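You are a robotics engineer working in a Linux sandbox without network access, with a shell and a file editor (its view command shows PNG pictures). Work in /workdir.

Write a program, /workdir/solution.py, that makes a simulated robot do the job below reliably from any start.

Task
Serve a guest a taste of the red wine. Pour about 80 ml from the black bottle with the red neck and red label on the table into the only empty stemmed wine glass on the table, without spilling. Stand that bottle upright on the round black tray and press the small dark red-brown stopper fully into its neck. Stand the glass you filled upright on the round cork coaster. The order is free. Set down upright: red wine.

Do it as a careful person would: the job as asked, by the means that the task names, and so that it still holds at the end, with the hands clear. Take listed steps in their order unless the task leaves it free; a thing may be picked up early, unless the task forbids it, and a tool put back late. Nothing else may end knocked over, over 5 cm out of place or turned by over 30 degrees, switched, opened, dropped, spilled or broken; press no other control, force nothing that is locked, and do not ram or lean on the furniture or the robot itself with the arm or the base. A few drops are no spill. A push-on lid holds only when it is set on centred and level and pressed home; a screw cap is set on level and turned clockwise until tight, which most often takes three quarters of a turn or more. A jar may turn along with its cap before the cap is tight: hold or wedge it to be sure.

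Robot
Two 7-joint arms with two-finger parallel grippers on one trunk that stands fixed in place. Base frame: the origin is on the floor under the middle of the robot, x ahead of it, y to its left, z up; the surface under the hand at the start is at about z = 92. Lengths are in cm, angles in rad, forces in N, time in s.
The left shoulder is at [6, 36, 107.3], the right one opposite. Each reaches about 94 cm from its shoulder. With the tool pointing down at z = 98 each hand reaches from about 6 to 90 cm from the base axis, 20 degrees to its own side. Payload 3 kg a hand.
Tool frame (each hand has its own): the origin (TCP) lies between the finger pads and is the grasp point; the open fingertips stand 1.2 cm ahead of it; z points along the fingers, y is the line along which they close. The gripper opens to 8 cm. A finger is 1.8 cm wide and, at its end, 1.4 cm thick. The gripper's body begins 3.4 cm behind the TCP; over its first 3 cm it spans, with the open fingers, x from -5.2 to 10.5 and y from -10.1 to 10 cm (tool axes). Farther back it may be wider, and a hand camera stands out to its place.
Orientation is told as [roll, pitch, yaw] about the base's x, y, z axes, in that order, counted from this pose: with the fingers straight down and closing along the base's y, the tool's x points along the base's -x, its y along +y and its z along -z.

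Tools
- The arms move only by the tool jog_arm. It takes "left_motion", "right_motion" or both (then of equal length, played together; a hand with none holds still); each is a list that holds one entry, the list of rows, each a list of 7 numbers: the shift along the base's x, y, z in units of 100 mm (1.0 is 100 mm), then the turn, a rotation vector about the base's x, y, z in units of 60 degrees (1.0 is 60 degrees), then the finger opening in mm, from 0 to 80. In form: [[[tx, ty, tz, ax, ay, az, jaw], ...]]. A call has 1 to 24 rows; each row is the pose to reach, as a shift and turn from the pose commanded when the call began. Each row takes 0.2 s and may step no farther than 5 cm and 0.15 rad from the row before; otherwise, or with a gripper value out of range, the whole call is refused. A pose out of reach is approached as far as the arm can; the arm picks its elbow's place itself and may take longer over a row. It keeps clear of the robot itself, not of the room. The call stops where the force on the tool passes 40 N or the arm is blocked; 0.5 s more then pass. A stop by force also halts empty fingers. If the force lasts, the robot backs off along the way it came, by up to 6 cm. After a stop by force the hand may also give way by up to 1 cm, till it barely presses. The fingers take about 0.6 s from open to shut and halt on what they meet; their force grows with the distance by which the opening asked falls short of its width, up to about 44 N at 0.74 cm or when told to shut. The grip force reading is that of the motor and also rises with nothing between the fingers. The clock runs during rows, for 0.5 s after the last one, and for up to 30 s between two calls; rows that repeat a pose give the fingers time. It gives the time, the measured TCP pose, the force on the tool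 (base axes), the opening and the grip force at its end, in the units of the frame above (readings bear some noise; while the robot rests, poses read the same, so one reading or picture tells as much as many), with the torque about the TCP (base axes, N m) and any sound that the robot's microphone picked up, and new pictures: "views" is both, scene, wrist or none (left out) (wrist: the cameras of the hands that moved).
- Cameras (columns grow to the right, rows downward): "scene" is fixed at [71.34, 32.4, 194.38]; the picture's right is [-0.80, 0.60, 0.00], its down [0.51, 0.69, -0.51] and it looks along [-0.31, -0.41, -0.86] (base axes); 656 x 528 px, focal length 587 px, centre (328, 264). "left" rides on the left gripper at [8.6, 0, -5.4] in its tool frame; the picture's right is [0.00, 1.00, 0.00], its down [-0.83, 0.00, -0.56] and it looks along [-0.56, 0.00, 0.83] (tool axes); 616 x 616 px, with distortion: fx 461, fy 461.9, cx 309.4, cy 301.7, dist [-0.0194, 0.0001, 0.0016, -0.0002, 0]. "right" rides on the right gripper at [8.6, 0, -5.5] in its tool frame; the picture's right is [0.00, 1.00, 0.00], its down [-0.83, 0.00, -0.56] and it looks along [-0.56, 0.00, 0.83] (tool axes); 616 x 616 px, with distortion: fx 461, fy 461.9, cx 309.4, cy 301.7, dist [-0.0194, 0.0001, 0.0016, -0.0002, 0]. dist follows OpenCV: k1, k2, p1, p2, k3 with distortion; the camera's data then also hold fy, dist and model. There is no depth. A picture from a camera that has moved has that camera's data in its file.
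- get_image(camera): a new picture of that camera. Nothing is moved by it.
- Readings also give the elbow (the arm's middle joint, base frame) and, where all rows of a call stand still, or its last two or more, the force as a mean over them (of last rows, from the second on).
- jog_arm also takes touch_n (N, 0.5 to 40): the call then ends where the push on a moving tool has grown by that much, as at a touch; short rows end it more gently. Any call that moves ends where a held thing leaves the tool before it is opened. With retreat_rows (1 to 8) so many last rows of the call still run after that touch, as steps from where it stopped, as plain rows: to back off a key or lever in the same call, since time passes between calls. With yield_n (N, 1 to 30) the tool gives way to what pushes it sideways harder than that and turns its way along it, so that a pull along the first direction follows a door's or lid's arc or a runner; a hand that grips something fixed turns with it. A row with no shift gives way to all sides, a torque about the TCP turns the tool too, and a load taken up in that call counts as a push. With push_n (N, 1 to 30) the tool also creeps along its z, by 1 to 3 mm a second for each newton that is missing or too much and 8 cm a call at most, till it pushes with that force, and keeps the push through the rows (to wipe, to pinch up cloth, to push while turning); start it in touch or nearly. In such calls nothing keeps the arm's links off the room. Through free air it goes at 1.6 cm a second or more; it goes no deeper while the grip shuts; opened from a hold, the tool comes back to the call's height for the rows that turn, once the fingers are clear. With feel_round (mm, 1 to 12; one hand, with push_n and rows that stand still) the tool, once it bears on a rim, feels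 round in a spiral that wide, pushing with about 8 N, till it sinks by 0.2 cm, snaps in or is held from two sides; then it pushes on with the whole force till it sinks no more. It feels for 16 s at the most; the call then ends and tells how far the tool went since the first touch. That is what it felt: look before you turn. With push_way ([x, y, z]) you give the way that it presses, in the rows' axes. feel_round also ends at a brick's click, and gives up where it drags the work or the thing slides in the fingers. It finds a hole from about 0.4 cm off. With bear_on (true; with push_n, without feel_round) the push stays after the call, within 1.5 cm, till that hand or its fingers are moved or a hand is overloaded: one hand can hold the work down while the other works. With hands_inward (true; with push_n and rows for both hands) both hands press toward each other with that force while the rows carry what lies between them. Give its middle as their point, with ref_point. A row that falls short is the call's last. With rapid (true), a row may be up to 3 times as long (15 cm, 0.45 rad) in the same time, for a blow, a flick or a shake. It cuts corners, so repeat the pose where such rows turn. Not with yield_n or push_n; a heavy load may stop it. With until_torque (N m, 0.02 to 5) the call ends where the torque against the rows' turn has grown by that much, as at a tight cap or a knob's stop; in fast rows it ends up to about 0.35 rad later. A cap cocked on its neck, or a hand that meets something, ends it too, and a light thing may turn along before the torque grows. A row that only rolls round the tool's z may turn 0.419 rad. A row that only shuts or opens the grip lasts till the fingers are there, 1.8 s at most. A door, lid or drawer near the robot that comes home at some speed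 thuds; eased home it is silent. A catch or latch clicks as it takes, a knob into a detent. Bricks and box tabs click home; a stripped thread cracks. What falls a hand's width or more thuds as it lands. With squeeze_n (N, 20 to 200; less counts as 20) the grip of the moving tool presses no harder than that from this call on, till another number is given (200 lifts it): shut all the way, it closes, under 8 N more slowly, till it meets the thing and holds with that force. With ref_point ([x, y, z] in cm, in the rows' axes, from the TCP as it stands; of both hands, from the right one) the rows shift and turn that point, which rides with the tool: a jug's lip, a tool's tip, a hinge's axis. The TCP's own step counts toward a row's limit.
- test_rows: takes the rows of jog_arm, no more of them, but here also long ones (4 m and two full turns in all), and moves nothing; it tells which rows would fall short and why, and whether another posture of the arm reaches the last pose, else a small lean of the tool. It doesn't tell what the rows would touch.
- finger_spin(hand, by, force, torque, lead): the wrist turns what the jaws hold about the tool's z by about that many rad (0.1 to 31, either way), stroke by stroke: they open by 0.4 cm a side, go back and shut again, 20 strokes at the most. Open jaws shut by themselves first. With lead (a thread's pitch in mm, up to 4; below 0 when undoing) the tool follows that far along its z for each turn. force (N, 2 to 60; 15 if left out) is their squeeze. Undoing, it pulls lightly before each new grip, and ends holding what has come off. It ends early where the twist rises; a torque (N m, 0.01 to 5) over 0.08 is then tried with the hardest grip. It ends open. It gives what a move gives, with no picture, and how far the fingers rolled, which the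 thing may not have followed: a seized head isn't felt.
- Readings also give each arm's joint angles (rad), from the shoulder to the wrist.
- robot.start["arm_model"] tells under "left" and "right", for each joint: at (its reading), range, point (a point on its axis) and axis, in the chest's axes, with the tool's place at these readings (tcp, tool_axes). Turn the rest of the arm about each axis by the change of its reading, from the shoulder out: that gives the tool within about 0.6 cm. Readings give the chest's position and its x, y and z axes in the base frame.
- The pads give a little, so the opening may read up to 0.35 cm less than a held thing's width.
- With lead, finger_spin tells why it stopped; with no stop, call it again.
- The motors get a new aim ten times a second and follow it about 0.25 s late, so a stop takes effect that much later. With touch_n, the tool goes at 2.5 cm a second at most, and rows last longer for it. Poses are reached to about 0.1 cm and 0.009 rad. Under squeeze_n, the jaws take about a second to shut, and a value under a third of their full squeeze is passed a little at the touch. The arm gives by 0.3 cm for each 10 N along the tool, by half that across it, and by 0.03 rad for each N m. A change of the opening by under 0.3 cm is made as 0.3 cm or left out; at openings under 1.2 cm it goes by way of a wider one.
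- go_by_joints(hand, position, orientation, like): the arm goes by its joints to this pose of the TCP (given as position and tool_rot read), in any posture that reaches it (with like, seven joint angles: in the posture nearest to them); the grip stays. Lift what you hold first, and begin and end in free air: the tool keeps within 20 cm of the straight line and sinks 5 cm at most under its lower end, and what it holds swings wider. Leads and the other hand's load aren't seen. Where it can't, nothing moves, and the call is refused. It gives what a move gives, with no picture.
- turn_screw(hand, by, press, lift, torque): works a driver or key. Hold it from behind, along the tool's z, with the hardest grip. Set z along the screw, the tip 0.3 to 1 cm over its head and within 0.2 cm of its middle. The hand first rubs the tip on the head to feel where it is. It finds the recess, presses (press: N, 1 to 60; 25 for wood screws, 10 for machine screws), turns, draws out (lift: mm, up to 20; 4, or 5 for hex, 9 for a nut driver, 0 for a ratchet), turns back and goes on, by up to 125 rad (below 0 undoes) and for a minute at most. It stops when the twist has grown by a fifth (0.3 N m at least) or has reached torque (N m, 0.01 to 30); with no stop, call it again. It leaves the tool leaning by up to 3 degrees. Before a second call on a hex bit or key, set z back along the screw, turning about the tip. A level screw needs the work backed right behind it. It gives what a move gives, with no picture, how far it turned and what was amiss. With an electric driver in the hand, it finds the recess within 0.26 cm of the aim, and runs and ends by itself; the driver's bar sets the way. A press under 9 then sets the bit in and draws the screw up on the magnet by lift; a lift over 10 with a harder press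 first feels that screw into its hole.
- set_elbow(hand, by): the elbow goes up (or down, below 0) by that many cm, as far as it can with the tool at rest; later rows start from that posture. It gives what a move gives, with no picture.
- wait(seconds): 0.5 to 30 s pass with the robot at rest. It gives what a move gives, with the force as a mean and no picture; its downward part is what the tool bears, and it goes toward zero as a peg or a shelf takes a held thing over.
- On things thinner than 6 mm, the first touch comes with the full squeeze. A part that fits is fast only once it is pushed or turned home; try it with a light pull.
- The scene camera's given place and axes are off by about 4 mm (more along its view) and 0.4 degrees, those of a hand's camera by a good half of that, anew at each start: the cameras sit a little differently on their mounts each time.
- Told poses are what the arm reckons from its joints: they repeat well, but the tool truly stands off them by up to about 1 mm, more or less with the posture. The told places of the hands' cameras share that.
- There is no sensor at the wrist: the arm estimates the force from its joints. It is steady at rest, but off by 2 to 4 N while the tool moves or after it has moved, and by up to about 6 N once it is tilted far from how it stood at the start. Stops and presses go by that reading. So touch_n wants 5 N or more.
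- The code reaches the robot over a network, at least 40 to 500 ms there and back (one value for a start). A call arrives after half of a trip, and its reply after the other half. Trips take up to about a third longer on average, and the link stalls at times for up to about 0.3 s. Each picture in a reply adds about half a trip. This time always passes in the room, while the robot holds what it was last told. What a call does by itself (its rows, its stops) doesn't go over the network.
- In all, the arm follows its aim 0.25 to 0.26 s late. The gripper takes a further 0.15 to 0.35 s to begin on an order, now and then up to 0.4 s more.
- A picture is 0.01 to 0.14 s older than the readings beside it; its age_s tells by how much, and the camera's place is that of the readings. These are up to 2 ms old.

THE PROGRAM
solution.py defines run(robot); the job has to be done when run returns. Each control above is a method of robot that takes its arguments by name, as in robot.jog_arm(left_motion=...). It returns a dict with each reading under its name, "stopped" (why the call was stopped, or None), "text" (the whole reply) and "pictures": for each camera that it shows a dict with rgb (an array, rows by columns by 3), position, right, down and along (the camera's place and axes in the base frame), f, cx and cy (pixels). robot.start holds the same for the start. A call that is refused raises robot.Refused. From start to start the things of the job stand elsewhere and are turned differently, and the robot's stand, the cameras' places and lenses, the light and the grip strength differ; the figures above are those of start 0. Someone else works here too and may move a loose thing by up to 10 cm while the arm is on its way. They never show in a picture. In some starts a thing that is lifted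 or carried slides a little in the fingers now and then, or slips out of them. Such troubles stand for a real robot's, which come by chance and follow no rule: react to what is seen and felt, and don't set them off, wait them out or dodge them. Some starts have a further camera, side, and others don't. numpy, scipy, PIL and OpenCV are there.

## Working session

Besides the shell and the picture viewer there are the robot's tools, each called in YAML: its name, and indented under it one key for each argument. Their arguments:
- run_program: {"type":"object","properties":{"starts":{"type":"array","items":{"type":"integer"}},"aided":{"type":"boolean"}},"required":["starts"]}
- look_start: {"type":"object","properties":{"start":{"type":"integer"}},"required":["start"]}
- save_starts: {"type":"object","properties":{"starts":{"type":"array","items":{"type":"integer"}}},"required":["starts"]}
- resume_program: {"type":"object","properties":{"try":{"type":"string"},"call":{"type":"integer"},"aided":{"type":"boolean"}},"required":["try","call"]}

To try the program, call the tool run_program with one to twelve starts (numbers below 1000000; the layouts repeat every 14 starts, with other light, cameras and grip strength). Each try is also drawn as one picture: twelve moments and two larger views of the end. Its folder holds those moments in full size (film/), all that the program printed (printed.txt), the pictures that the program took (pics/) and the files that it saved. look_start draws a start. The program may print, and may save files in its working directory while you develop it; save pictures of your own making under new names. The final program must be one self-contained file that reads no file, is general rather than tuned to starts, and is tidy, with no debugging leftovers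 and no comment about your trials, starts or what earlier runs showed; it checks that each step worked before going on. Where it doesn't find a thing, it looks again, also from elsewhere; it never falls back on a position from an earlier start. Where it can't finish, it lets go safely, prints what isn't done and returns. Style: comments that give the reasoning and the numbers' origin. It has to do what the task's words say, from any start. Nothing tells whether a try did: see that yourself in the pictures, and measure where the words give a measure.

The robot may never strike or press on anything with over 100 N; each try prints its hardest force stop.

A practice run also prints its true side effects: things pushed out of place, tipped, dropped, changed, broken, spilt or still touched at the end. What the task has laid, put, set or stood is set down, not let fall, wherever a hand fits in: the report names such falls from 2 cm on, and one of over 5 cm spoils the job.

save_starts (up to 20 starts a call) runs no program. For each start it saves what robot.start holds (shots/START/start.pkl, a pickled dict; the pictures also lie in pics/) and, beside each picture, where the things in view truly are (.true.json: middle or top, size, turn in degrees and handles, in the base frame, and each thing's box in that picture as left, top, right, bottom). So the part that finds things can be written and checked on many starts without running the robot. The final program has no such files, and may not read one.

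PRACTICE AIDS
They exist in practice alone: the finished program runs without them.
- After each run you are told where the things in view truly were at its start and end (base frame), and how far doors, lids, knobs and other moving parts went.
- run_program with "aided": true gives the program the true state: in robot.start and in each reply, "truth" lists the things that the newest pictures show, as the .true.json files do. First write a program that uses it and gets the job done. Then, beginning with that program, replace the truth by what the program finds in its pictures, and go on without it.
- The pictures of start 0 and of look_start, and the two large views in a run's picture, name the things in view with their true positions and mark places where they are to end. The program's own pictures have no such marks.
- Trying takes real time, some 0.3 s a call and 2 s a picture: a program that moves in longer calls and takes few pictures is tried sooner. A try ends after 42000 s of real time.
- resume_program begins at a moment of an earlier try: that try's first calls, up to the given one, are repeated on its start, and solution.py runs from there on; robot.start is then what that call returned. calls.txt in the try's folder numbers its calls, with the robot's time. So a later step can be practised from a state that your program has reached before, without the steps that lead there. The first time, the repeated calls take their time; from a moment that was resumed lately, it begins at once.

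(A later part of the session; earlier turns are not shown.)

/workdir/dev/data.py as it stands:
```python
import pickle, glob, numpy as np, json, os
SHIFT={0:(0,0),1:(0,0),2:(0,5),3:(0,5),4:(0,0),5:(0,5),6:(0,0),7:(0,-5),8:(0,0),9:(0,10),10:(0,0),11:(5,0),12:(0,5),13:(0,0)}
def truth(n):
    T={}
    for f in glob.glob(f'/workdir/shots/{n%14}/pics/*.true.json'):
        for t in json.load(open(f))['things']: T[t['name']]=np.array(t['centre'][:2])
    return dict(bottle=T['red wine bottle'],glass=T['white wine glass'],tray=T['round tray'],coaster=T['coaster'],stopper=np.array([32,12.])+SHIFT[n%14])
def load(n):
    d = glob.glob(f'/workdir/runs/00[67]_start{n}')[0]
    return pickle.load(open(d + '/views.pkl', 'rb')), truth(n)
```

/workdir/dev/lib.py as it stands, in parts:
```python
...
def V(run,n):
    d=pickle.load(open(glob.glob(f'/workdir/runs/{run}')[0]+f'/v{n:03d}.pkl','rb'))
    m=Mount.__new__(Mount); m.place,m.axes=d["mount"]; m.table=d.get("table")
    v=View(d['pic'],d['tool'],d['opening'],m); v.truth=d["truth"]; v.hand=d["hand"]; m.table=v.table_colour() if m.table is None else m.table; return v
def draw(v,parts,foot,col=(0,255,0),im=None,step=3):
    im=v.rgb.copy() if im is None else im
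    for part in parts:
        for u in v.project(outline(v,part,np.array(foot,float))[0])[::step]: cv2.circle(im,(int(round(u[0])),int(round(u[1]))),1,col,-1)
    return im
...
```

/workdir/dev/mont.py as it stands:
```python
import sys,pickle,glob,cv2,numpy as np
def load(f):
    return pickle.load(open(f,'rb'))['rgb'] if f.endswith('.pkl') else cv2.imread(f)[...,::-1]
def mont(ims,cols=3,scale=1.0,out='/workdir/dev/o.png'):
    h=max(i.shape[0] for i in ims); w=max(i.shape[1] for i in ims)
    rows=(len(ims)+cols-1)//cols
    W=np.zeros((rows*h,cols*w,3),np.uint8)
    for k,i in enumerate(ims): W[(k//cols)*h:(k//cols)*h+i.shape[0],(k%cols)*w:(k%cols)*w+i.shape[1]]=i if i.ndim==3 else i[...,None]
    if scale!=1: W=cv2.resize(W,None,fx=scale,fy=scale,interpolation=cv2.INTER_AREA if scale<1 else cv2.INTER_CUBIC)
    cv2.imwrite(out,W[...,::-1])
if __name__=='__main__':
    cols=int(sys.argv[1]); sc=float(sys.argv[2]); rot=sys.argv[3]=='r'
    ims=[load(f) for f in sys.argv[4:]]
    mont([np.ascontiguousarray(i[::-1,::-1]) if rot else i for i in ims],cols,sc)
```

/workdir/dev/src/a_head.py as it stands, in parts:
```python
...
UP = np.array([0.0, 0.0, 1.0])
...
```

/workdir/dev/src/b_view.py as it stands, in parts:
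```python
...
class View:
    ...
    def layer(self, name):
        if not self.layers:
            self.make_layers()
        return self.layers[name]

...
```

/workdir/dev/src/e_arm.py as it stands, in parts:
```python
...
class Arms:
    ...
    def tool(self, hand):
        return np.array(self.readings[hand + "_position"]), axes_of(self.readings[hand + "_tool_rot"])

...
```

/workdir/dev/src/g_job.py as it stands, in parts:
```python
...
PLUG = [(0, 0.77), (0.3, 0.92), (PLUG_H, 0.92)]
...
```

```bash
cd /workdir; ls; ls -d tries/* 2>/dev/null | head -80; cat dev/lib.py; cat dev/holds.py; cat dev/t25.py
```

```text
__pycache__
dev
m0.png
m1.png
m2.png
pics
runs
s0.png
shots
solution.py
start0
w0.png
w1.png
w2.png
w3.png
import glob
for f in sorted(glob.glob('/workdir/dev/src/[a-y]_*.py')): exec(compile(open(f).read(),f,'exec'))
import data, pickle
np.set_printoptions(precision=2,suppress=True,linewidth=200)
from mont import mont
def V(run,n):
    d=pickle.load(open(glob.glob(f'/workdir/runs/{run}')[0]+f'/v{n:03d}.pkl','rb'))
    m=Mount.__new__(Mount); m.place,m.axes=d["mount"]; m.table=d.get("table")
    v=View(d['pic'],d['tool'],d['opening'],m); v.truth=d["truth"]; v.hand=d["hand"]; m.table=v.table_colour() if m.table is None else m.table; return v
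def draw(v,parts,foot,col=(0,255,0),im=None,step=3):
    im=v.rgb.copy() if im is None else im
    for part in parts:
        for u in v.project(outline(v,part,np.array(foot,float))[0])[::step]: cv2.circle(im,(int(round(u[0])),int(round(u[1]))),1,col,-1)
    return im
def views_of(n):
    D,T=data.load(n); M={}; W=[]
    for d in D:
        M.setdefault(d['cam'],Mount(d,d['tool']))
        v=View(d,d['tool'],d['width'],M[d['cam']]); v.cam=d['cam']; W.append(v)
    for h in HANDS: M[h].calibrate([w for w in W if w.cam==h])
    return W,{k:at_height(v,92.) for k,v in T.items()}
import re,glob,sys
for d in sorted(glob.glob('/workdir/runs/'+sys.argv[1]+'*'),key=lambda s:(s.split('_')[0],int(s.split('start')[1]))):
    try: L=open(d+'/log.txt').read().split('\n')
    except: continue
    out=[]; cur={}
    for l in L:
        m=re.match(r'\s*([\d.]+) jog_ (\w) \[([^\]]*)\] q.* F\[([^\]]*)\] w([\d.]+)(.*)',l)
        if 'TROUBLE' in l and 'hold' in l: out.append('LOST'); cur={}
        if not m: continue
        t,h,p,F,w,rest=m.groups(); z=float(p.split()[2]); w=float(w)
        if 'squeeze' in rest: cur[h]=[(z,w)]
        elif h in cur:
            if w>7.9:
                c=cur.pop(h); ws=[x[1] for x in c]; out.append(f'{h}{ws[0]:.1f}[dw{min(ws)-ws[0]:.2f} dz{c[-1][0]-c[0][0]:.2f}]')
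            else: cur[h].append((z,w))
    print(d.split('/')[-1],*out,*[f'{h}:{[x[1] for x in c]}' for h,c in cur.items()])
from lib import *
import time,sys
s=pickle.load(open('../shots/0/start.pkl','rb'))
class Rb: start=s
R=pickle.load(open('rooms.pkl','rb'))
for n,(D,T) in R.items():
    if sys.argv[1:] and str(n) not in sys.argv[1:]: continue
    j=Job(Rb); j.at=dict(T); j.room=Room.__new__(Room); j.room.at=j.at; j.room.floor=92.; j.room.distance=D; j.room.shoulders={h:j.arms.chains[h].shoulder for h in HANDS}
    p=Pour(j); o=f'{n:2d}'
    def P(name,goal):
        t=time.time()
        try: h,w=j.plan(name,goal)
        except Trouble: return ' | NONE'
        c=j.arms.chains[h]; q=c.posture(w)
        j.at[name]=goal
        return f' | {h[0]} d{w[1][4]:.0f} {w[1][3]-c.outward(w[1][:2]):3.0f}>{w[2][3]-c.outward(w[2][:2]):3.0f} q3{q[2]:4.1f} q5{q[4]:4.1f} c{j.room.crowding(h,name,w[1][None])[0]:4.1f} {time.time()-t:.1f}s'
    for name,(a,l) in list(ON_TRAY.items())[::-1 if length(T['bottle']-T['glass'])<17 else 1]: o+=P(name,T['tray']+at_height(a*toward(p.heading)+l*toward(p.heading+90),.4))
    o+=P('stopper',j.at['bottle']+36.8*UP); j.at['stopper']=j.at['bottle']*[0,0,1]; o+=P('glass',T['coaster']+.6*UP); o+=P('bottle',T['tray']+.4*UP); print(o)
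```

```bash
cd /workdir/runs; ls -lt --time-style=full-iso | head -90; ls 017_start4; tail -60 017_start4/log.txt
```

```text
total 264
drwxr-xr-x 4 agent agent 4096 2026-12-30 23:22:51.210744627 +0000 017_start0
drwxr-xr-x 4 agent agent 4096 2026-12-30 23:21:31.014741244 +0000 017_start9
drwxr-xr-x 4 agent agent 4096 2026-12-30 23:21:14.402740543 +0000 017_start13
drwxr-xr-x 4 agent agent 4096 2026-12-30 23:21:09.182740323 +0000 017_start2
drwxr-xr-x 4 agent agent 4096 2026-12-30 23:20:38.606739034 +0000 017_start3
drwxr-xr-x 4 agent agent 4096 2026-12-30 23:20:05.106737621 +0000 017_start6
drwxr-xr-x 4 agent agent 4096 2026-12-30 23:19:37.970736476 +0000 017_start7
drwxr-xr-x 4 agent agent 4096 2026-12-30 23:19:36.630736420 +0000 017_start11
drwxr-xr-x 4 agent agent 4096 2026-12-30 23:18:58.902734828 +0000 017_start10
drwxr-xr-x 4 agent agent 4096 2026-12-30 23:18:55.118734669 +0000 017_start5
drwxr-xr-x 4 agent agent 4096 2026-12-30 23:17:59.658732329 +0000 017_start1
drwxr-xr-x 4 agent agent 4096 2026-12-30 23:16:24.090728299 +0000 017_start4
drwxr-xr-x 4 agent agent 4096 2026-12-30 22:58:23.258682711 +0000 016_start2
drwxr-xr-x 4 agent agent 4096 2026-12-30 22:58:22.778682691 +0000 016_start9
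drwxr-xr-x 4 agent agent 4096 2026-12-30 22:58:03.142681862 +0000 016_start10
drwxr-xr-x 4 agent agent 4096 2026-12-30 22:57:22.742680158 +0000 016_start6
drwxr-xr-x 4 agent agent 4096 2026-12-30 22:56:59.922679196 +0000 016_start8
drwxr-xr-x 4 agent agent 4096 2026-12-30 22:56:53.250678915 +0000 016_start5
drwxr-xr-x 4 agent agent 4096 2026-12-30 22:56:43.814678517 +0000 016_start7
drwxr-xr-x 4 agent agent 4096 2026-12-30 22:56:34.406678120 +0000 016_start12
drwxr-xr-x 4 agent agent 4096 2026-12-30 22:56:23.430677657 +0000 016_start0
drwxr-xr-x 4 agent agent 4096 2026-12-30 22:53:48.102671105 +0000 016_start13
drwxr-xr-x 4 agent agent 4096 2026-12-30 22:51:09.298664407 +0000 016_start3
drwxr-xr-x 4 agent agent 4096 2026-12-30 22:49:47.634660963 +0000 016_start11
drwxr-xr-x 4 agent agent 4096 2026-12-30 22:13:59.962570378 +0000 015_start7
drwxr-xr-x 4 agent agent 4096 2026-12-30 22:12:00.106565322 +0000 014_start7
drwxr-xr-x 4 agent agent 4096 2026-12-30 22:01:13.162538035 +0000 013_start0
drwxr-xr-x 4 agent agent 4096 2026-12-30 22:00:32.982536340 +0000 013_start11
drwxr-xr-x 4 agent agent 4096 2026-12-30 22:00:19.494535772 +0000 013_start7
drwxr-xr-x 4 agent agent 4096 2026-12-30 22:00:16.626535651 +0000 013_start4
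drwxr-xr-x 4 agent agent 4096 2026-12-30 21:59:45.370534332 +0000 013_start1
drwxr-xr-x 4 agent agent 4096 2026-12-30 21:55:58.582524767 +0000 013_start9
drwxr-xr-x 4 agent agent 4096 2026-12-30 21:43:33.310493332 +0000 012_start9
drwxr-xr-x 4 agent agent 4096 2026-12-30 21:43:27.910493105 +0000 012_start1
drwxr-xr-x 4 agent agent 4096 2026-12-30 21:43:03.106492058 +0000 012_start11
drwxr-xr-x 4 agent agent 4096 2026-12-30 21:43:00.062491930 +0000 012_start7
drwxr-xr-x 4 agent agent 4096 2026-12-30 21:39:46.614483771 +0000 012_start4
drwxr-xr-x 4 agent agent 4096 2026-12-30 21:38:43.306481100 +0000 012_start0
drwxr-xr-x 4 agent agent 4096 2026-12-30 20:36:42.902324180 +0000 011_start2
drwxr-xr-x 4 agent agent 4096 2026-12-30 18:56:17.438070036 +0000 010_start0
drwxr-xr-x 4 agent agent 4096 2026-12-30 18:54:39.594065909 +0000 010_start9
drwxr-xr-x 4 agent agent 4096 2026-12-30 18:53:01.250061761 +0000 010_start7
drwxr-xr-x 4 agent agent 4096 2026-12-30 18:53:01.210061759 +0000 010_start11
drwxr-xr-x 4 agent agent 4096 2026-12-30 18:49:33.590053002 +0000 009_start0
drwxr-xr-x 4 agent agent 4096 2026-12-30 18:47:43.862048374 +0000 008_start9
drwxr-xr-x 4 agent agent 4096 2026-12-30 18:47:43.830048373 +0000 008_start7
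drwxr-xr-x 4 agent agent 4096 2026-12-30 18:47:43.630048364 +0000 008_start11
drwxr-xr-x 4 agent agent 4096 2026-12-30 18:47:43.530048360 +0000 008_start0
drwxr-xr-x 4 agent agent 4096 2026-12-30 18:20:45.517980115 +0000 007_start24
drwxr-xr-x 4 agent agent 4096 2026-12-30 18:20:43.933980048 +0000 007_start20
drwxr-xr-x 4 agent agent 4096 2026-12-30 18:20:25.125979255 +0000 007_start26
drwxr-xr-x 4 agent agent 4096 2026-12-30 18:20:22.749979155 +0000 007_start22
drwxr-xr-x 4 agent agent 4096 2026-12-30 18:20:22.509979145 +0000 007_start21
drwxr-xr-x 4 agent agent 4096 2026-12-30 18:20:20.793979072 +0000 007_start23
drwxr-xr-x 4 agent agent 4096 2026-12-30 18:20:00.925978234 +0000 007_start19
drwxr-xr-x 4 agent agent 4096 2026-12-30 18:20:00.817978230 +0000 007_start25
drwxr-xr-x 4 agent agent 4096 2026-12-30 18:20:00.565978219 +0000 007_start27
drwxr-xr-x 4 agent agent 4096 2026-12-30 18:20:00.545978218 +0000 007_start18
drwxr-xr-x 4 agent agent 4096 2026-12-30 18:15:18.557966325 +0000 006_start14
drwxr-xr-x 4 agent agent 4096 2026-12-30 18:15:17.897966297 +0000 006_start15
drwxr-xr-x 4 agent agent 4096 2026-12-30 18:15:17.789966292 +0000 006_start16
drwxr-xr-x 4 agent agent 4096 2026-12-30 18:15:14.817966167 +0000 006_start17
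drwxr-xr-x 4 agent agent 4096 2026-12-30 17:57:32.881921376 +0000 005_start6
drwxr-xr-x 4 agent agent 4096 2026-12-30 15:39:48.313572790 +0000 004_start6
drwxr-xr-x 4 agent agent 4096 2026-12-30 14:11:03.829348213 +0000 003_start6
drwxr-xr-x 4 agent agent 4096 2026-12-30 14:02:47.821327292 +0000 002_start6
calls.txt
film
film.png
log.txt
pics
printed.txt
solution.py
v000.pkl
v001.pkl
v002.pkl
v003.pkl
v004.pkl
v005.pkl
v006.pkl
v007.pkl
v008.pkl
v009.pkl
v010.pkl
v011.pkl
v012.pkl
v013.pkl
v014.pkl
v015.pkl
v016.pkl
v017.pkl
v018.pkl
v019.pkl
v020.pkl
v021.pkl
v022.pkl
v023.pkl
v024.pkl
v025.pkl
v026.pkl
v027.pkl
v028.pkl
v029.pkl
v030.pkl
   v010 sag [-0.18] score 0.276 
  72.9 jog_ r [ 55.94   8.03 116.96] q[ 0.6  0.1  0.2  1.9 -0.3  0.7 -2.7] F[ 1. -2. -1.] w7.37    
   v011 sag [-0.18] score 0.235 
  74.1 jog_ r [ 56.01   7.96 117.07] q[ 0.6  0.1  0.2  1.9 -0.3  0.7 -2.7] F[ 1. -2. -1.] w7.37    
   v012 tray [52.02 13.61 92.  ] score 0.329  err [-0.08  0.01  0.  ] 0.0
  78.3 jog_ r [ 52.27  21.32 116.97] q[ 0.7  0.3  0.3  1.6 -0.3  0.8 -2.7] F[ 1. -1. -2.] w7.37    
   v013 tray [52.06 13.53 92.  ] score 0.283  err [-0.04 -0.07  0.  ] 0.0
  83.7 jog_ r [ 52.27  21.27 112.86] q[ 0.7  0.3  0.3  1.7 -0.4  0.7 -2.6] F[ 2. -1.  1.] w7.37 {'touch_n': 5} stopped in row 15 (right hand): the force on the tool changed by as much as was asked; the commanded pose now lies on the row's line, as far along as the tool got  
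  86.1 jog_ r [ 52.26  21.27 112.86] q[ 0.7  0.3  0.3  1.7 -0.4  0.7 -2.6] F[ 2. -1.  1.] w8.01    
  88.5 jog_ r [ 49.77  18.2  138.03] q[ 0.7  0.3  0.3  1.1 -0.3  1.3 -2.8] F[ 1. -0. -1.] w8.01    
  92.4 swing2 r ok [ 46.83  -2.64 138.     0.    90.   287.91] q[ 0.6  0.1  0.1  1.2 -0.   1.9 -0.6] like[ 0.7  0.1 -0.   1.2  0.   1.9 -0.6]
   v014 tray [52.13 13.51 92.  ] score 0.416  err [ 0.03 -0.09  0.  ] 0.0
   v014 glass [52.29 21.49 92.4 ] score 0.023  err [0.09 0.09 0.  ] 0.0
  98.8 swing2 l ok [ 41.43  26.72 138.     0.    90.    51.  ] q[ 0.2 -0.4  0.   1.7  0.   1.9 -0.6] like[ 0.3 -0.5  0.   1.7  0.   1.9 -0.6]
 102.9 swing2 r ok [ 73.45 -26.71 138.   -55.07  15.   180.  ] q[ 0.3  0.2  0.1  1.4 -1.3  1.4 -1.6] like[ 0.3  0.2  0.1  1.4 -1.3  1.4 -1.6]
   v016 bottle [ 75.04 -29.43  92.  ] score 0.046  err [-0.66  0.57  0.  ] 0.0
 106.6 jog_ r [ 72.75 -26.11 129.48] q[ 0.3  0.2  0.1  1.6 -1.4  1.3 -1.4] F[ 1. -2.  3.] w8.01    
   v017 bottle [ 75.57 -29.88  92.  ] score 0.103  err [-0.13  0.12  0.  ] 0.0
 110.3 jog_ r [ 73.29 -26.59 121.54] q[ 0.3  0.2  0.1  1.7 -1.4  1.3 -1.2] F[ 1. -1.  3.] w8.01    
   v018 bottle [ 75.73 -29.96  92.  ] score 0.201  err [0.03 0.04 0.  ] 0.0
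 115.0 jog_ r [ 75.72 -29.92 121.5 ] q[ 0.3  0.3  0.   1.7 -1.4  1.2 -1.3] F[-0.  0.  1.] w8.01 {'touch_n': 7}   
 116.8 jog_ r [ 75.7  -29.95 121.52] q[ 0.3  0.2  0.   1.7 -1.4  1.2 -1.3] F[-1. -0.  2.] w2.97 {'squeeze_n': 200}   
 118.9 jog_ r [ 75.81 -29.99 125.93] q[ 0.3  0.2  0.   1.6 -1.4  1.2 -1.3] F[  2.  -2. -11.] w2.97    
   v019 sag [0.03] score 0.545 
 123.7 jog_ r [ 57.94  -5.03 126.01] q[ 0.5 -0.2  0.2  2.1 -1.5  0.7 -1.3] F[  4.  -3. -12.] w2.97    
   v020 sag [0.03] score 0.590 
 124.9 jog_ r [ 58.04  -4.96 126.11] q[ 0.4 -0.2  0.2  2.1 -1.5  0.7 -1.3] F[  3.  -2. -12.] w2.97    
   v021 tray [52.11 13.72 92.  ] score 0.434  err [0.01 0.12 0.  ] 0.0
 129.1 jog_ r [ 51.62   7.68 125.99] q[ 0.5 -0.2  0.3  2.1 -1.6  0.5 -1.3] F[  3.  -3. -11.] w2.95    
   v022 tray [52.11 13.71 92.  ] score 0.306  err [0.01 0.11 0.  ] 0.0
 134.3 jog_ r [ 51.67   7.63 122.42] q[ 0.5 -0.1  0.3  2.1 -1.7  0.5 -1.2] F[ 3. -3. -9.] w2.95 {'touch_n': 10} stopped in row 14 (right hand): the force on the tool changed by as much as was asked; the commanded pose now lies on the row's line, as far along as the tool got  
 137.3 jog_ r [ 51.7    7.66 122.41] q[ 0.5 -0.1  0.3  2.1 -1.7  0.5 -1.2] F[ 2. -3. -1.] w8.01    
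 138.8 jog_ r [ 44.81   5.98 122.42] q[ 0.6 -0.3  0.3  2.3 -1.7  0.6 -1.2] F[ 4. -3.  0.] w8.01    
 140.6 jog_ r [ 44.86   5.98 137.98] q[ 0.6 -0.4  0.3  2.1 -1.2  0.6 -1.7] F[ 2. -3. -1.] w8.01    
   v023 tray [52.15 13.77 92.  ] score 0.309  err [0.05 0.17 0.  ] 0.0
   v023 bottle [51.45  7.49 92.4 ] score 0.157  err [ 0.05 -0.01  0.  ] 0.0
 143.7 swing2 r ok [ 43.49   6.74 134.4    5.41   0.   180.  ] q[ 1.  -0.3  0.   2.2 -1.8  1.  -1.2] like[ 1.  -0.3  0.1  2.2 -1.7  1.  -1.2]
 146.3 jog_ r [ 43.49   6.75 105.  ] q[ 1.   0.1  0.1  2.4 -2.   1.3 -0.6] F[ 3. -3.  0.] w8.01    
   v025 tray [52.2  13.83 92.  ] score 0.224  err [0.1  0.23 0.  ] 0.0
   v025 glass [52.4  21.39 92.4 ] score 0.035  err [ 0.2  -0.01  0.  ] 0.0
   v025 bottle [51.41  7.5  92.4 ] score 0.181  err [ 0.01 -0.    0.  ] 0.0
   v026 bottle [51.44  7.5  92.4 ] score 0.000  err [ 0.04 -0.    0.  ] 0.0
 148.9 jog_ r [ 45.37   6.91 105.04] q[ 1.   0.1  0.1  2.4 -2.1  1.2 -0.6] F[ 2. -3. -1.] w8.01    
 152.1 jog_ r [ 51.05   7.47 104.97] q[ 0.9  0.2  0.1  2.3 -2.1  1.2 -0.6] F[ 2. -5.  0.] w8.01 {'touch_n': 7}   
 153.7 jog_ r [ 51.04   7.47 104.98] q[ 0.9  0.2  0.1  2.3 -2.1  1.2 -0.6] F[ 2. -5.  0.] w7.46 {'squeeze_n': 200}   
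 156.6 swing2 l ok [ 44.61  36.67 135.17 -62.59  36.     0.  ] q[-0.2 -0.6 -0.1  2.2  0.9  1.5 -1.5] like[-0.3 -0.6 -0.1  2.2  0.9  1.5 -1.5]
 159.3 jog_ l [ 44.68  36.62 109.12] q[-0.2 -0.6 -0.1  2.7  1.   1.1 -2. ] F[-6.  1.  1.] w8.01    
   v027 glass [52.19 21.57 92.4 ] score 0.413  err [-0.01  0.17  0.  ] 0.0
 163.2 jog_ r [ 53.15   7.87 108.24] q[ 0.9  0.2  0.1  2.2 -2.1  1.1 -0.6] F[  2.  -3. -13.] w7.48    
 168.7 jog_ r [ 53.76   1.8  108.76] q[ 0.8  0.   0.   2.4 -2.2  1.1 -1.7] F[  1.  -2. -12.] w7.46    
 170.5 jog_ r [ 53.9    0.36 111.63] q[ 0.8 -0.  -0.   2.4 -2.2  1.  -1.9] F[  2.  -2. -11.] w7.46    
   v028 mouth [18.9   0.    0.05] score 0.163 
   v029 dry [0.] score 1.000 
 174.5 jog_ r [ 53.8    0.42 111.59] q[ 0.8 -0.  -0.   2.4 -2.2  1.  -1.9] F[  2.  -3. -12.] w7.46    
   v030 poured [0.] score 0.000 
 183.7 jog_ r [ 53.34   6.61 107.94] q[ 0.9  0.1 -0.   2.2 -2.2  1.1 -0.8] F[  2.  -3. -13.] w7.46    
 185.5 jog_ r [ 53.17   7.75 108.3 ] q[ 0.9  0.2  0.   2.2 -2.1  1.1 -0.6] F[  2.  -3. -12.] w7.46    
 186.5 jog_ r [ 50.88   7.59 107.4 ] q[ 1.   0.1  0.   2.3 -2.1  1.1 -0.6] F[ 2. -2.  1.] w7.46    
 188.1 jog_ r [ 50.85   7.55 107.38] q[ 0.9  0.1  0.   2.3 -2.1  1.1 -0.6] F[ 2. -2. -8.] w7.46 {'touch_n': 10} stopped in row 5 (right hand): the force on the tool changed by as much as was asked; the commanded pose now lies on the row's line, as far along as the tool got  
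TROUBLE something is in the way under the bottle
```

```bash
cd /workdir/runs; for d in 003_start6 004_start6 005_start6 011_start2; do echo == $d; ls -l --time-style=full-iso $d | head -8; tail -5 $d/calls.txt | cut -c1-200; ls -l --time-style=full-iso $d/pics | awk '{print $7,$9}' | grep png | sed -n '1p;$p'; tail -5 $d/printed.txt | cut -c1-200; done; ls -l --time-style=full-iso 005_start6/ | awk '{print $7,$9}' | sort | head -100
```

```text
== 003_start6
total 12504
-rw-r--r-- 1 agent agent     982 1970-01-01 00:00:00.000000000 +0000 calls.txt
drwxr-xr-x 2 agent agent    4096 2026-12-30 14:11:03.805348212 +0000 film
-rw-r--r-- 1 agent agent 1341306 1970-01-01 00:00:00.000000000 +0000 film.png
drwxr-xr-x 2 agent agent    4096 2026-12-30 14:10:21.031915302 +0000 pics
-rw-r--r-- 1 agent agent    6107 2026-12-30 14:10:19.201346330 +0000 printed.txt
-rw-r--r-- 1 agent agent    8897 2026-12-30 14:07:15.937385502 +0000 solution.py
-rw-r--r-- 1 agent agent 1141393 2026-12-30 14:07:20.298606171 +0000 v000_left_pre.pkl
49 76.0 s jog_arm
50 76.2 s get_image
51 82.0 s wait
52 82.2 s get_image
53 82.4 s get_image
00:00:00.000000000 000_left.png
00:00:00.000000000 060_left.png
TRUTH [('red wine bottle', [51.2, 2.5, 109.0], 0), ('white wine glass', [55.2, 15.4, 103.0], 0), ('red wine stopper', [32.0, 12.0, 93.7], 0)]
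move right t=76.0 to [ 50.7   2.5 108. ] err [ 0.04 -0.04 -0.02] 0.3deg q [ 0.36  0.04  0.59  2.38 -2.08  1.19 -0.63] F [-1.4 -0.5 -6.9] w 7.46
TRUTH [('red wine bottle', [51.2, 2.5, 112.0], 0), ('white wine glass', [55.2, 15.4, 103.0], 0), ('red wine stopper', [32.0, 12.0, 93.7], 0)]
[-1.49, -0.44, -7.02] [0.09, 0.33, -0.19] 7.46 43.6
TRUTH [('red wine bottle', [51.2, 2.5, 112.0], 0), ('white wine glass', [55.2, 15.4, 103.0], 0), ('red wine stopper', [32.0, 12.0, 93.7], 0)]
== 004_start6
total 90676
-rw-r--r-- 1 agent agent    4921 1970-01-01 00:00:00.000000000 +0000 calls.txt
drwxr-xr-x 2 agent agent    4096 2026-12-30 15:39:48.293572790 +0000 film
-rw-r--r-- 1 agent agent 1386543 1970-01-01 00:00:00.000000000 +0000 film.png
-rw-r--r-- 1 agent agent    5768 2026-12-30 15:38:50.049026784 +0000 log.pkl
drwxr-xr-x 2 agent agent    4096 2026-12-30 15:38:50.037048126 +0000 pics
-rw-r--r-- 1 agent agent    8120 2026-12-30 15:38:50.045570333 +0000 printed.txt
-rw-r--r-- 1 agent agent    8037 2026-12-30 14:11:53.524899228 +0000 solution.py
253 251.1 s wait
254 251.3 s get_image
255 252.6 s wait
256 252.8 s get_image
257 253.0 s get_image
00:00:00.000000000 069_left.png
00:00:00.000000000 288_scene.png
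right_joint angles: [0.3, 0.04, 0.511, 2.405, -2.204, 1.119, -1.482]
right_elbow: [12.89, -29.59, 138.6]
chest position: [0.02, 0.01, 107.3]
chest axes: [[1.0, 0.0, -0.0001], [0.0, 1.0, 0.0], [0.0001, 0.0, 1.0]]
[{'name': 'red wine bottle', 'centre': [55.3, 1.0, 109.3], 'size': [7.6, 7.6, 33.3], 'yaw': -106.0, 'tilt': 53, 'foot_top_z': [95.7, 122.9]}, {'name': 'white wine glass', 'centre': [55.2, 15.4, 103.0]
== 005_start6
total 8076
-rw-r--r-- 1 agent agent    1973 1970-01-01 00:00:00.000000000 +0000 calls.txt
drwxr-xr-x 2 agent agent    4096 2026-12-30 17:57:32.873921376 +0000 film
-rw-r--r-- 1 agent agent 1387491 1970-01-01 00:00:00.000000000 +0000 film.png
drwxr-xr-x 2 agent agent    4096 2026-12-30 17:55:24.091891646 +0000 pics
-rw-r--r-- 1 agent agent    3619 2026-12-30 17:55:31.282853769 +0000 printed.txt
-rw-r--r-- 1 agent agent    7528 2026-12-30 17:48:55.652215323 +0000 solution.py
-rw-r--r-- 1 agent agent 1139202 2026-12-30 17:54:56.429914777 +0000 v000_left_yaw-45.pkl
105 165.1 s get_image
106 167.3 s jog_arm
107 167.4 s get_image
108 170.0 s jog_arm
109 171.7 s jog_arm
00:00:00.000000000 120_left.png
00:00:00.000000000 131_left.png
move left t=161.8 to [ 50.8  31.8 107.4] err [-0.1  -0.07  0.06] 0.2deg q [ 1.02 -0.73 -1.09  2.57  0.16  0.75 -1.43] F [ 2.3  0.4 -1.3] w 8.0
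move left t=163.3 to [ 55.2  32.4 107.4] err [ 0.06  0.07 -0.03] 0.4deg q [ 1.34 -0.66 -1.37  2.28  0.15  1.   -1.64] F [ 2.7  2.  -0.4] w 8.0
move left t=164.9 to [ 59.6  31.8 107.4] err [0.03 0.01 0.05] 0.2deg q [ 1.71 -0.7  -1.64  1.99  0.07  1.24 -1.75] F [2.3 2.9 0.3] w 8.0
move left t=167.3 to [ 63.7  30.1 107.4] err [-0.02 -0.05  0.03] 0.4deg q [ 2.05 -0.83 -1.81  1.66 -0.06  1.49 -1.84] F [2.5 2.4 0.1] w 8.0
move left t=170.0 to [ 48.   30.8 107.4] err [0.02 0.01 0.06] 0.1deg q [ 0.84 -0.77 -0.9   2.73  0.19  0.6  -1.29] F [ 2.9  2.9 -1.8] w 8.0
== 011_start2
total 1444
-rw-r--r-- 1 agent agent     634 1970-01-01 00:00:00.000000000 +0000 calls.txt
drwxr-xr-x 2 agent agent    4096 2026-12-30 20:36:42.894324180 +0000 film
-rw-r--r-- 1 agent agent 1403337 1970-01-01 00:00:00.000000000 +0000 film.png
-rw-r--r-- 1 agent agent    4035 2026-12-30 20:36:35.419636884 +0000 log.txt
drwxr-xr-x 2 agent agent    4096 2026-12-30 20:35:16.322863879 +0000 pics
-rw-r--r-- 1 agent agent    6871 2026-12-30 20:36:35.419636884 +0000 printed.txt
-rw-r--r-- 1 agent agent   47372 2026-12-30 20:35:15.954965166 +0000 solution.py
24 80.3 s go_by_joints
25 86.3 s go_by_joints
26 90.5 s go_by_joints
27 94.2 s go_by_joints
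28 97.6 s go_by_joints
00:00:00.000000000 000_left.png
00:00:00.000000000 000_side.png
NO  right [ 68.    -8.   138.    -5.71  15.   180.  ] False [ 0.49 -0.04 -0.    1.75 -1.3   0.58 -1.72]  it found no way there; nothing mov
ok  right [ 68.    -8.   134.    -5.71  15.   180.  ] True [ 0.48 -0.04 -0.    1.82 -1.41  0.56 -1.59] [ 0.38 -0.04  0.1   1.82 -1.41  0.56 -1.59]
ok  right [ 25.   -71.   138.   -61.49  60.   180.  ] True [-1.04 -0.71 -0.02  2.11 -0.02  1.23 -3.12] [-0.96 -0.71 -0.07  2.1  -0.07  1.23 -3.08]
ok  right [ 68.    -8.   138.     9.29  15.   180.  ] True [ 0.44 -0.05 -0.07  1.8  -1.18  0.22 -1.92] [ 0.36 -0.05  0.01  1.8  -1.16  0.22 -1.93]
ok  right [ 25.   -71.   138.   -61.49  60.   180.  ] True [-1.04 -0.71 -0.02  2.11 -0.02  1.23 -3.12] [-0.96 -0.72 -0.07  2.11 -0.07  1.23 -3.09]
 
00:00:00.000000000 calls.txt
00:00:00.000000000 film.png
17:48:55.652215323 solution.py
17:54:56.429914777 v000_left_yaw-45.pkl
17:55:02.179861013 v001_left_yaw-60.pkl
17:55:06.888678441 v002_left_yaw-75.pkl
17:55:11.590269114 v003_left_yaw-90.pkl
17:55:16.913360532 v004_left_yaw-105.pkl
17:55:24.091891646 pics
17:55:24.106719217 v005_left_yaw-120.pkl
17:55:31.282853769 printed.txt
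17:57:32.873921376 film
```

```bash
cd /workdir/dev; cat mont.py; cat > t32.py <<'E'
from lib import *
ims=[]
for n in (27,28,29,30):
    v=V('017_start4',n); print(n,v.truth['bottle'],v.tool[0]); ims.append(v.rgb)
mont(ims,2)
E
python3 t32.py; cat ../runs/017_start4/printed.txt | tail -20 | cut -c1-400
```

```text
import sys,pickle,glob,cv2,numpy as np
def load(f):
    return pickle.load(open(f,'rb'))['rgb'] if f.endswith('.pkl') else cv2.imread(f)[...,::-1]
def mont(ims,cols=3,scale=1.0,out='/workdir/dev/o.png'):
    h=max(i.shape[0] for i in ims); w=max(i.shape[1] for i in ims)
    rows=(len(ims)+cols-1)//cols
    W=np.zeros((rows*h,cols*w,3),np.uint8)
    for k,i in enumerate(ims): W[(k//cols)*h:(k//cols)*h+i.shape[0],(k%cols)*w:(k%cols)*w+i.shape[1]]=i if i.ndim==3 else i[...,None]
    if scale!=1: W=cv2.resize(W,None,fx=scale,fy=scale,interpolation=cv2.INTER_AREA if scale<1 else cv2.INTER_CUBIC)
    cv2.imwrite(out,W[...,::-1])
if __name__=='__main__':
    cols=int(sys.argv[1]); sc=float(sys.argv[2]); rot=sys.argv[3]=='r'
    ims=[load(f) for f in sys.argv[4:]]
    mont([np.ascontiguousarray(i[::-1,::-1]) if rot else i for i in ims],cols,sc)
27 [51.4  7.5 92.4  0. ] [ 44.68  36.62 109.17]
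28 [ 54.3   2.  102.9  75. ] [ 44.7   36.62 109.16]
29 [ 54.3   2.  102.9  75. ] [ 44.7   36.62 109.15]
30 [ 54.2   2.1 102.8  75. ] [ 44.7   36.62 109.15]
TROUBLE 189 something is in the way under the bottle
```

View /workdir/dev/o.png

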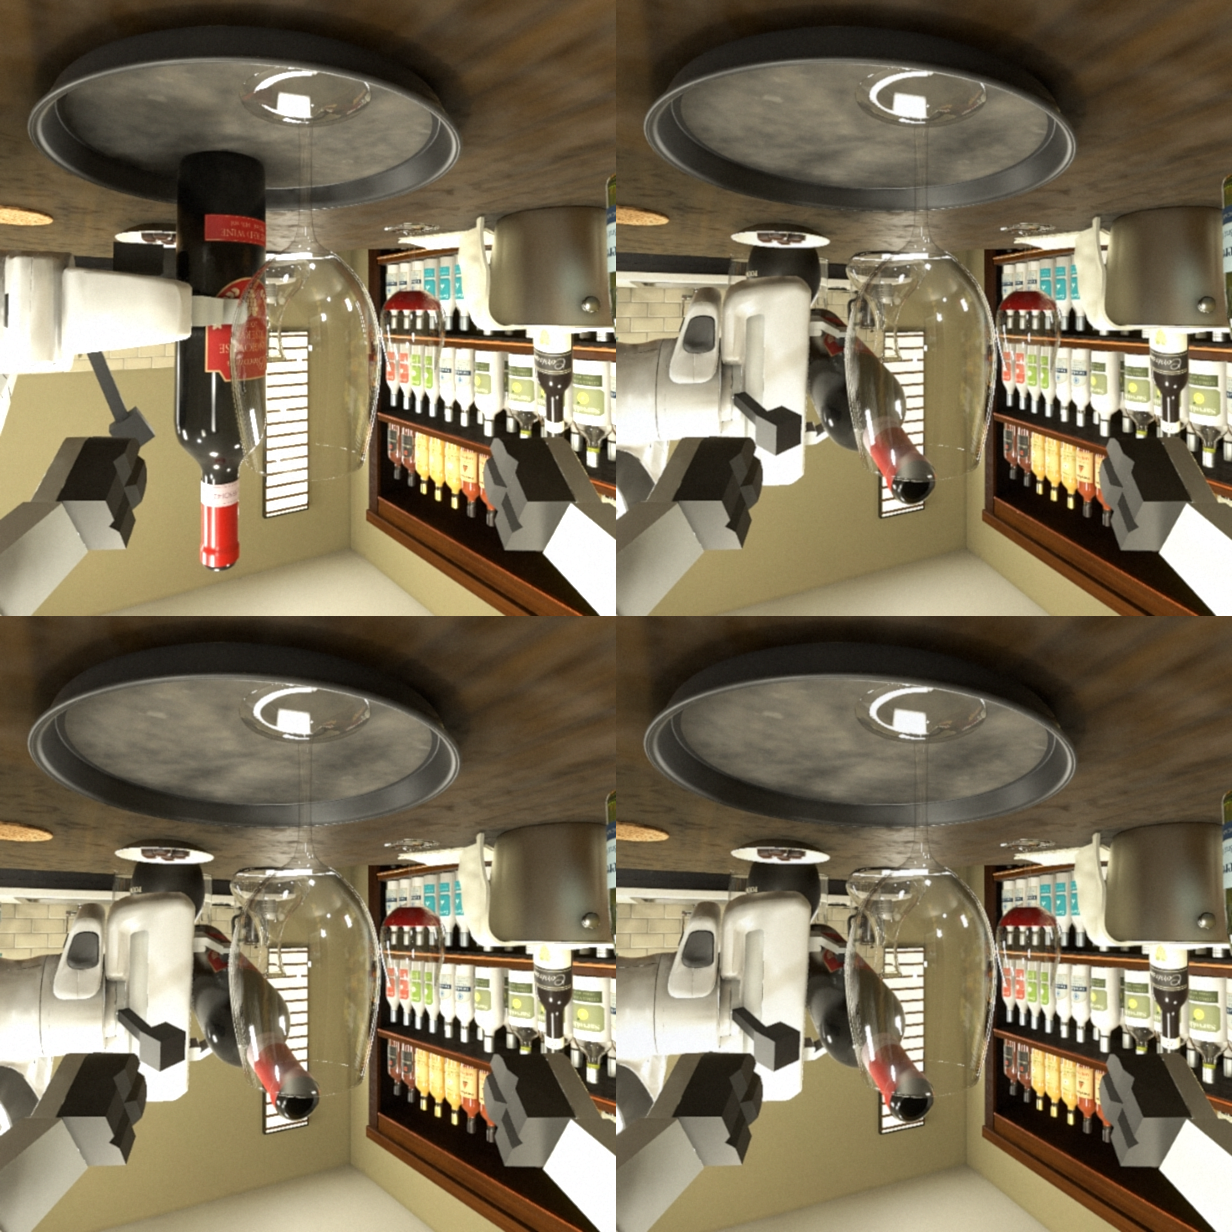

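```bash
cd /workdir/runs; grep -h -B1 -A1 "mouth" 017_start*/log.txt | grep mouth; for d in 017_start*; do grep -B6 "mouth" $d/log.txt | grep "glass" | sed "s/^/$d/"; done; for d in 017_start*; do echo $d; sed -n '/STEP stopper/,/STEP deliver/p' $d/log.txt | grep -E "sag|pushed|proud|plug" | tr '\n' ';' | tr -s ' '; echo; done
```

```text
   v045 mouth [20.7  0.  -0.1] score 0.179 
   v029 mouth [20.7  0.  -0.4] score 0.249 
   v028 mouth [20.55  0.   -0.1 ] score 0.212 
   v028 mouth [20.85  0.   -0.4 ] score 0.250 
   v029 mouth [20.25  0.   -0.1 ] score 0.240 
   v028 mouth [20.55  0.   -0.25] score 0.199 
   v028 mouth [20.4   0.    0.05] score 0.216 
   v028 mouth [18.9   0.    0.05] score 0.163 
   v029 mouth [20.1   0.    0.35] score 0.223 
   v028 mouth [20.7   0.   -0.25] score 0.233 
   v028 mouth [20.1   0.    0.05] score 0.466 
   v028 mouth [20.4  0.  -0.1] score 0.267 
017_start0   v044 glass [51.23 10.27 92.19] score 0.374  err [-0.27  0.57 -0.21] 0.0
017_start1   v028 glass [53.79 16.08 92.38] score 0.348  err [-0.21  0.38 -0.02] 0.0
017_start10   v027 glass [53.99 15.98 92.42] score 0.400  err [-0.11  0.28  0.02] 0.0
017_start11   v027 glass [58.53 18.1  92.47] score 0.395  err [-0.07  0.2   0.07] 0.0
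017_start13   v028 glass [53.86 15.55 92.4 ] score 0.378  err [-0.14  0.15  0.  ] 0.0
017_start2   v027 glass [53.04 21.09 92.36] score 0.369  err [-0.46  0.49 -0.04] 0.0
017_start3   v027 glass [53.45 20.99 92.3 ] score 0.398  err [-0.15  0.29 -0.1 ] 0.0
017_start4   v027 glass [52.19 21.57 92.4 ] score 0.413  err [-0.01  0.17  0.  ] 0.0
017_start5   v028 glass [53.53 20.91 92.38] score 0.402  err [-0.17  0.11 -0.02] 0.0
017_start6   v027 glass [53.9  15.93 92.42] score 0.435  err [-0.2   0.23  0.02] 0.0
017_start7   v027 glass [62.76 15.9  92.23] score 0.336  err [-0.44  0.5  -0.17] 0.0
017_start9   v027 glass [55.09 27.92 92.38] score 0.406  err [-0.11  0.22 -0.02] 0.0
017_start0
 v052 sag [-1.72] score 0.372 ; v061 sag [-1.51] score 0.345 ; v062 plug [ 0.06 -0.04 -2.8 -0.1 0.26] score 0.000 ; v063 sag [-0.04] score 0.407 ; v063 pushed [1.06 1.7 ] score 1.000 ; v063 proud [-0.08] score 0.000 ;
017_start1
 v036 sag [-2.] score 0.355 ; v037 plug [ 0.04 -0.01 -2.8 -0.15 0.05] score 0.000 ; v038 sag [-0.04] score 0.355 ; v038 pushed [0.99 1.77] score 1.000 ; v038 proud [-0.05] score 0.000 ;
017_start10
 v035 sag [-1.72] score 0.359 ; v036 plug [ 0.06 -0.03 -2.8 -0.18 0.04] score 0.000 ; v037 sag [0.45] score 0.319 ; v037 pushed [1.05 2.2 ] score 1.000 ; v037 proud [-0.06] score 0.000 ;
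017_start11
 v035 sag [-1.51] score 0.379 ; v036 plug [ 0.1 -0.04 -2.8 -0.03 0.12] score 0.000 ; v037 sag [-0.11] score 0.540 ; v037 pushed [1. 1.69] score 1.000 ; v037 proud [0.06] score 0.000 ;
017_start13
 v036 sag [-1.58] score 0.375 ; v037 plug [-0.01 0.02 -2.8 0.05 0.02] score 0.000 ; v038 sag [0.03] score 0.514 ; v038 pushed [1.05 1.78] score 1.000 ; v038 proud [0.02] score 0.000 ;
017_start2
 v035 sag [-1.65] score 0.382 ; v036 plug [ 0.04 -0.03 -2.8 -0.08 0.33] score 0.000 ; v037 sag [-0.11] score 0.476 ; v037 pushed [1.03 1.66] score 1.000 ; v037 proud [0.07] score 0.000 ;
017_start3
 v035 sag [-1.65] score 0.372 ; v036 plug [ 0.04 -0.01 -2.8 -0.08 -0.21] score 0.000 ; v037 sag [2.2] score 0.388 ; v037 pushed [2.75 2.25] score 0.000 ; v038 sag [-0.04] score 0.517 ; v038 pushed [1.02 1.74] score 1.000 ; v038 proud [0.03] score 0.000 ;
017_start4

017_start5
 v036 sag [-1.51] score 0.389 ; v037 plug [ 0.03 -0.01 -2.8 0.04 0.08] score 0.000 ; v038 sag [2.34] score 0.405 ; v038 pushed [2.79 2.35] score 0.000 ; v039 sag [1.92] score 0.385 ; v039 pushed [2.79 1.93] score 0.000 ; v040 sag [-0.04] score 0.492 ; v040 pushed [1.05 1.71] score 1.000 ; v040 proud [0.02] score 0.000 ;
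017_start6
 v035 sag [-1.51] score 0.350 ; v036 plug [ 0.05 -0.04 -2.8 0.04 0.09] score 0.000 ; v037 sag [-0.04] score 0.386 ; v037 pushed [1.6 1.16] score 0.000 ; v037 proud [-0.05] score 0.000 ;
017_start7
 v035 sag [-1.79] score 0.344 ; v036 plug [ 0.18 -0.02 -2.8 -0.02 0.17] score 0.000 ; v037 sag [-0.18] score 0.349 ; v037 pushed [1. 1.62] score 1.000 ; v037 proud [-0.02] score 0.000 ;
017_start9
 v035 sag [-1.93] score 0.375 ; v036 plug [ 0.03 -0.03 -2.8 -0.05 0.01] score 0.000 ; v037 sag [-0.04] score 0.528 ; v037 pushed [1.03 1.73] score 1.000 ; v037 proud [0.09] score 0.000 ;
```

```bash
cd /workdir/runs; for d in 017_start3 017_start5 017_start6; do echo $d; grep -A14 " plug " $d/log.txt | cut -c1-170; done; cd ../dev; cat > t32.py <<'E'
from lib import *
ims=[]
for r,n in (('017_start5',36),('017_start5',37),('017_start5',38),('017_start5',40),('017_start6',35),('017_start6',37)):
    v=V(r,n); print(n,v.tool[0]); im=draw(v,[[(1.7,1.6),(3.4,1.6)],PLUG],v.tool[0]-2.8*UP,step=4); ims.append(im[316:,158:458]); ims.append((v.layer('maroon')[316:,158:458]*255).astype(np.uint8))
mont(ims,4)
E
python3 t32.py
```

```text
017_start3
   v036 plug [ 0.04 -0.01 -2.8  -0.08 -0.21] score 0.000 
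 244.8 jog_ l [ 52.57   7.37 129.74] q[0.5 0.1 0.  1.3 0.  1.9 0.3] F[ 2. -4. -1.] w3.21 {'touch_n': 6}   
 246.2 jog_ l [ 52.59   7.36 129.03] q[0.5 0.1 0.  1.3 0.  1.9 0.3] F[ 0. -2. -0.] w3.21 {'touch_n': 6}   
 249.4 jog_ l [ 52.57   7.37 128.45] q[0.5 0.1 0.  1.3 0.1 1.8 0.3] F[ 0. -2. 24.] w3.21 {'push_n': 25}   
 250.5 jog_ l [ 52.57   7.38 128.4 ] q[0.5 0.1 0.  1.3 0.  1.9 0.3] F[ 1. -2. -2.] w3.21    
   v037 sag [2.2] score 0.388 
   v037 pushed [2.75 2.25] score 0.000 
 254.2 jog_ l [ 52.53   7.42 126.72] q[0.5 0.1 0.  1.4 0.  1.8 0.3] F[-0. -1. 27.] w3.21 {'push_n': 25}   [('heard', 'snap')]
 255.3 jog_ l [ 52.57   7.43 126.73] q[0.5 0.1 0.  1.4 0.  1.8 0.3] F[-1. -1.  1.] w3.21    
   v038 sag [-0.04] score 0.517 
   v038 pushed [1.02 1.74] score 1.000 
 258.0 jog_ l [ 52.57   7.35 126.76] q[0.5 0.1 0.  1.4 0.  1.8 0.3] F[ 1. -2.  1.] w7.99    
 259.2 jog_ l [ 52.68   7.42 130.56] q[0.5 0.2 0.  1.2 0.  1.9 0.3] F[ 1. -1.  1.] w7.99    
 261.7 jog_ l [ 52.67   7.38 130.59] q[0.5 0.2 0.  1.2 0.  1.9 0.3] F[ 2. -1.  1.] w0.0    
 266.1 jog_ l [ 52.59   7.43 128.63] q[0.5 0.1 0.  1.3 0.  1.8 0.3] F[ 4. -4. 30.] w0.0 {'push_n': 30}   
017_start5
   v037 plug [ 0.03 -0.01 -2.8   0.04  0.08] score 0.000 
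 211.0 jog_ l [ 52.37   6.83 129.76] q[0.5 0.2 0.  1.3 0.  1.9 0.3] F[-1. -0. -0.] w3.19 {'touch_n': 6}   
 212.2 jog_ l [ 52.37   6.81 129.06] q[0.5 0.2 0.  1.3 0.  1.9 0.3] F[-0.  1.  0.] w3.19 {'touch_n': 6}   
 215.2 jog_ l [ 52.26   6.82 128.49] q[0.5 0.1 0.  1.3 0.1 1.8 0.2] F[-1.  2. 25.] w3.19 {'push_n': 25}   
 216.0 jog_ l [ 52.34   6.81 128.61] q[0.5 0.1 0.  1.3 0.  1.9 0.3] F[-3.  1. -1.] w3.19    
   v038 sag [2.34] score 0.405 
   v038 pushed [2.79 2.35] score 0.000 
 219.2 jog_ l [ 52.31   6.79 128.49] q[0.5 0.1 0.  1.3 0.1 1.8 0.2] F[-2.  2. 24.] w3.19 {'push_n': 25}   
 220.0 jog_ l [ 52.33   6.86 128.44] q[0.5 0.1 0.  1.3 0.  1.9 0.3] F[-2.  1. -1.] w3.19    
   v039 sag [1.92] score 0.385 
   v039 pushed [2.79 1.93] score 0.000 
 223.1 jog_ l [ 52.31   6.91 126.75] q[0.5 0.1 0.  1.4 0.  1.8 0.2] F[-1.  1. 25.] w3.19 {'push_n': 25}   [('heard', 'snap')]
 223.9 jog_ l [ 52.32   6.87 126.76] q[0.5 0.1 0.  1.4 0.  1.8 0.2] F[-1.  2. -1.] w3.19    
   v040 sag [-0.04] score 0.492 
   v040 pushed [1.05 1.71] score 1.000 
017_start6
   v036 plug [ 0.05 -0.04 -2.8   0.04  0.09] score 0.000 
 221.2 jog_ l [ 52.55   1.93 129.87] q[ 0.6  0.1  0.   1.3 -0.   1.7  0.3] F[-1.  2. -1.] w3.18 {'touch_n': 6}   
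 222.7 jog_ l [ 52.59   1.92 128.92] q[ 0.6  0.1  0.   1.4 -0.   1.7  0.3] F[ 2.  1. -0.] w3.18 {'touch_n': 6}   
 223.6 jog_ l [ 52.52   1.98 128.96] q[ 0.6  0.1  0.   1.4 -0.   1.7  0.3] F[ 2. -1. -0.] w3.18    
 224.5 jog_ l [ 52.52   1.98 128.95] q[ 0.6  0.1  0.   1.4 -0.   1.7  0.3] F[ 2. -1. -0.] w3.18    
 225.3 jog_ l [ 52.66   1.95 128.92] q[ 0.6  0.1  0.   1.4 -0.   1.7  0.3] F[ 2. -1.  0.] w3.18    
 226.2 jog_ l [ 52.57   1.9  128.93] q[ 0.6  0.1  0.   1.4 -0.   1.7  0.3] F[ 2. -1.  0.] w3.18    
 229.3 jog_ l [ 52.55   2.02 127.3 ] q[ 0.6  0.1  0.   1.5 -0.   1.6  0.3] F[ 1.  2. -3.] w3.18 {'push_n': 25}   
 230.2 jog_ l [ 52.55   1.95 126.78] q[ 0.6  0.1  0.   1.5 -0.   1.6  0.3] F[ 2.  1. -3.] w3.18    [('heard', 'snap')]
   v037 sag [-0.04] score 0.386 
   v037 pushed [1.6  1.16] score 0.000 
 232.7 jog_ l [ 52.53   1.95 126.81] q[ 0.6  0.1  0.   1.5 -0.   1.6  0.3] F[ 3. -0.  1.] w8.0    
 233.8 jog_ l [ 52.62   1.93 130.67] q[ 0.6  0.1  0.   1.3 -0.   1.7  0.3] F[ 3.  2. -3.] w8.0    
 235.9 jog_ l [ 52.63   1.93 130.68] q[ 0.6  0.1  0.   1.3 -0.   1.7  0.3] F[ 3.  2. -2.] w0.0    
 240.2 jog_ l [ 52.49   1.92 128.55] q[ 0.6  0.1  0.   1.4 -0.   1.6  0.3] F[ 2. -0. 30.] w0.0 {'push_n': 30}   
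36 [31.83 17.01 99.32]
37 [ 52.32   6.74 132.03]
38 [ 52.34   6.81 128.61]
40 [ 52.32   6.87 126.76]
35 [31.8  12.09 99.21]
37 [ 52.55   1.95 126.78]
```

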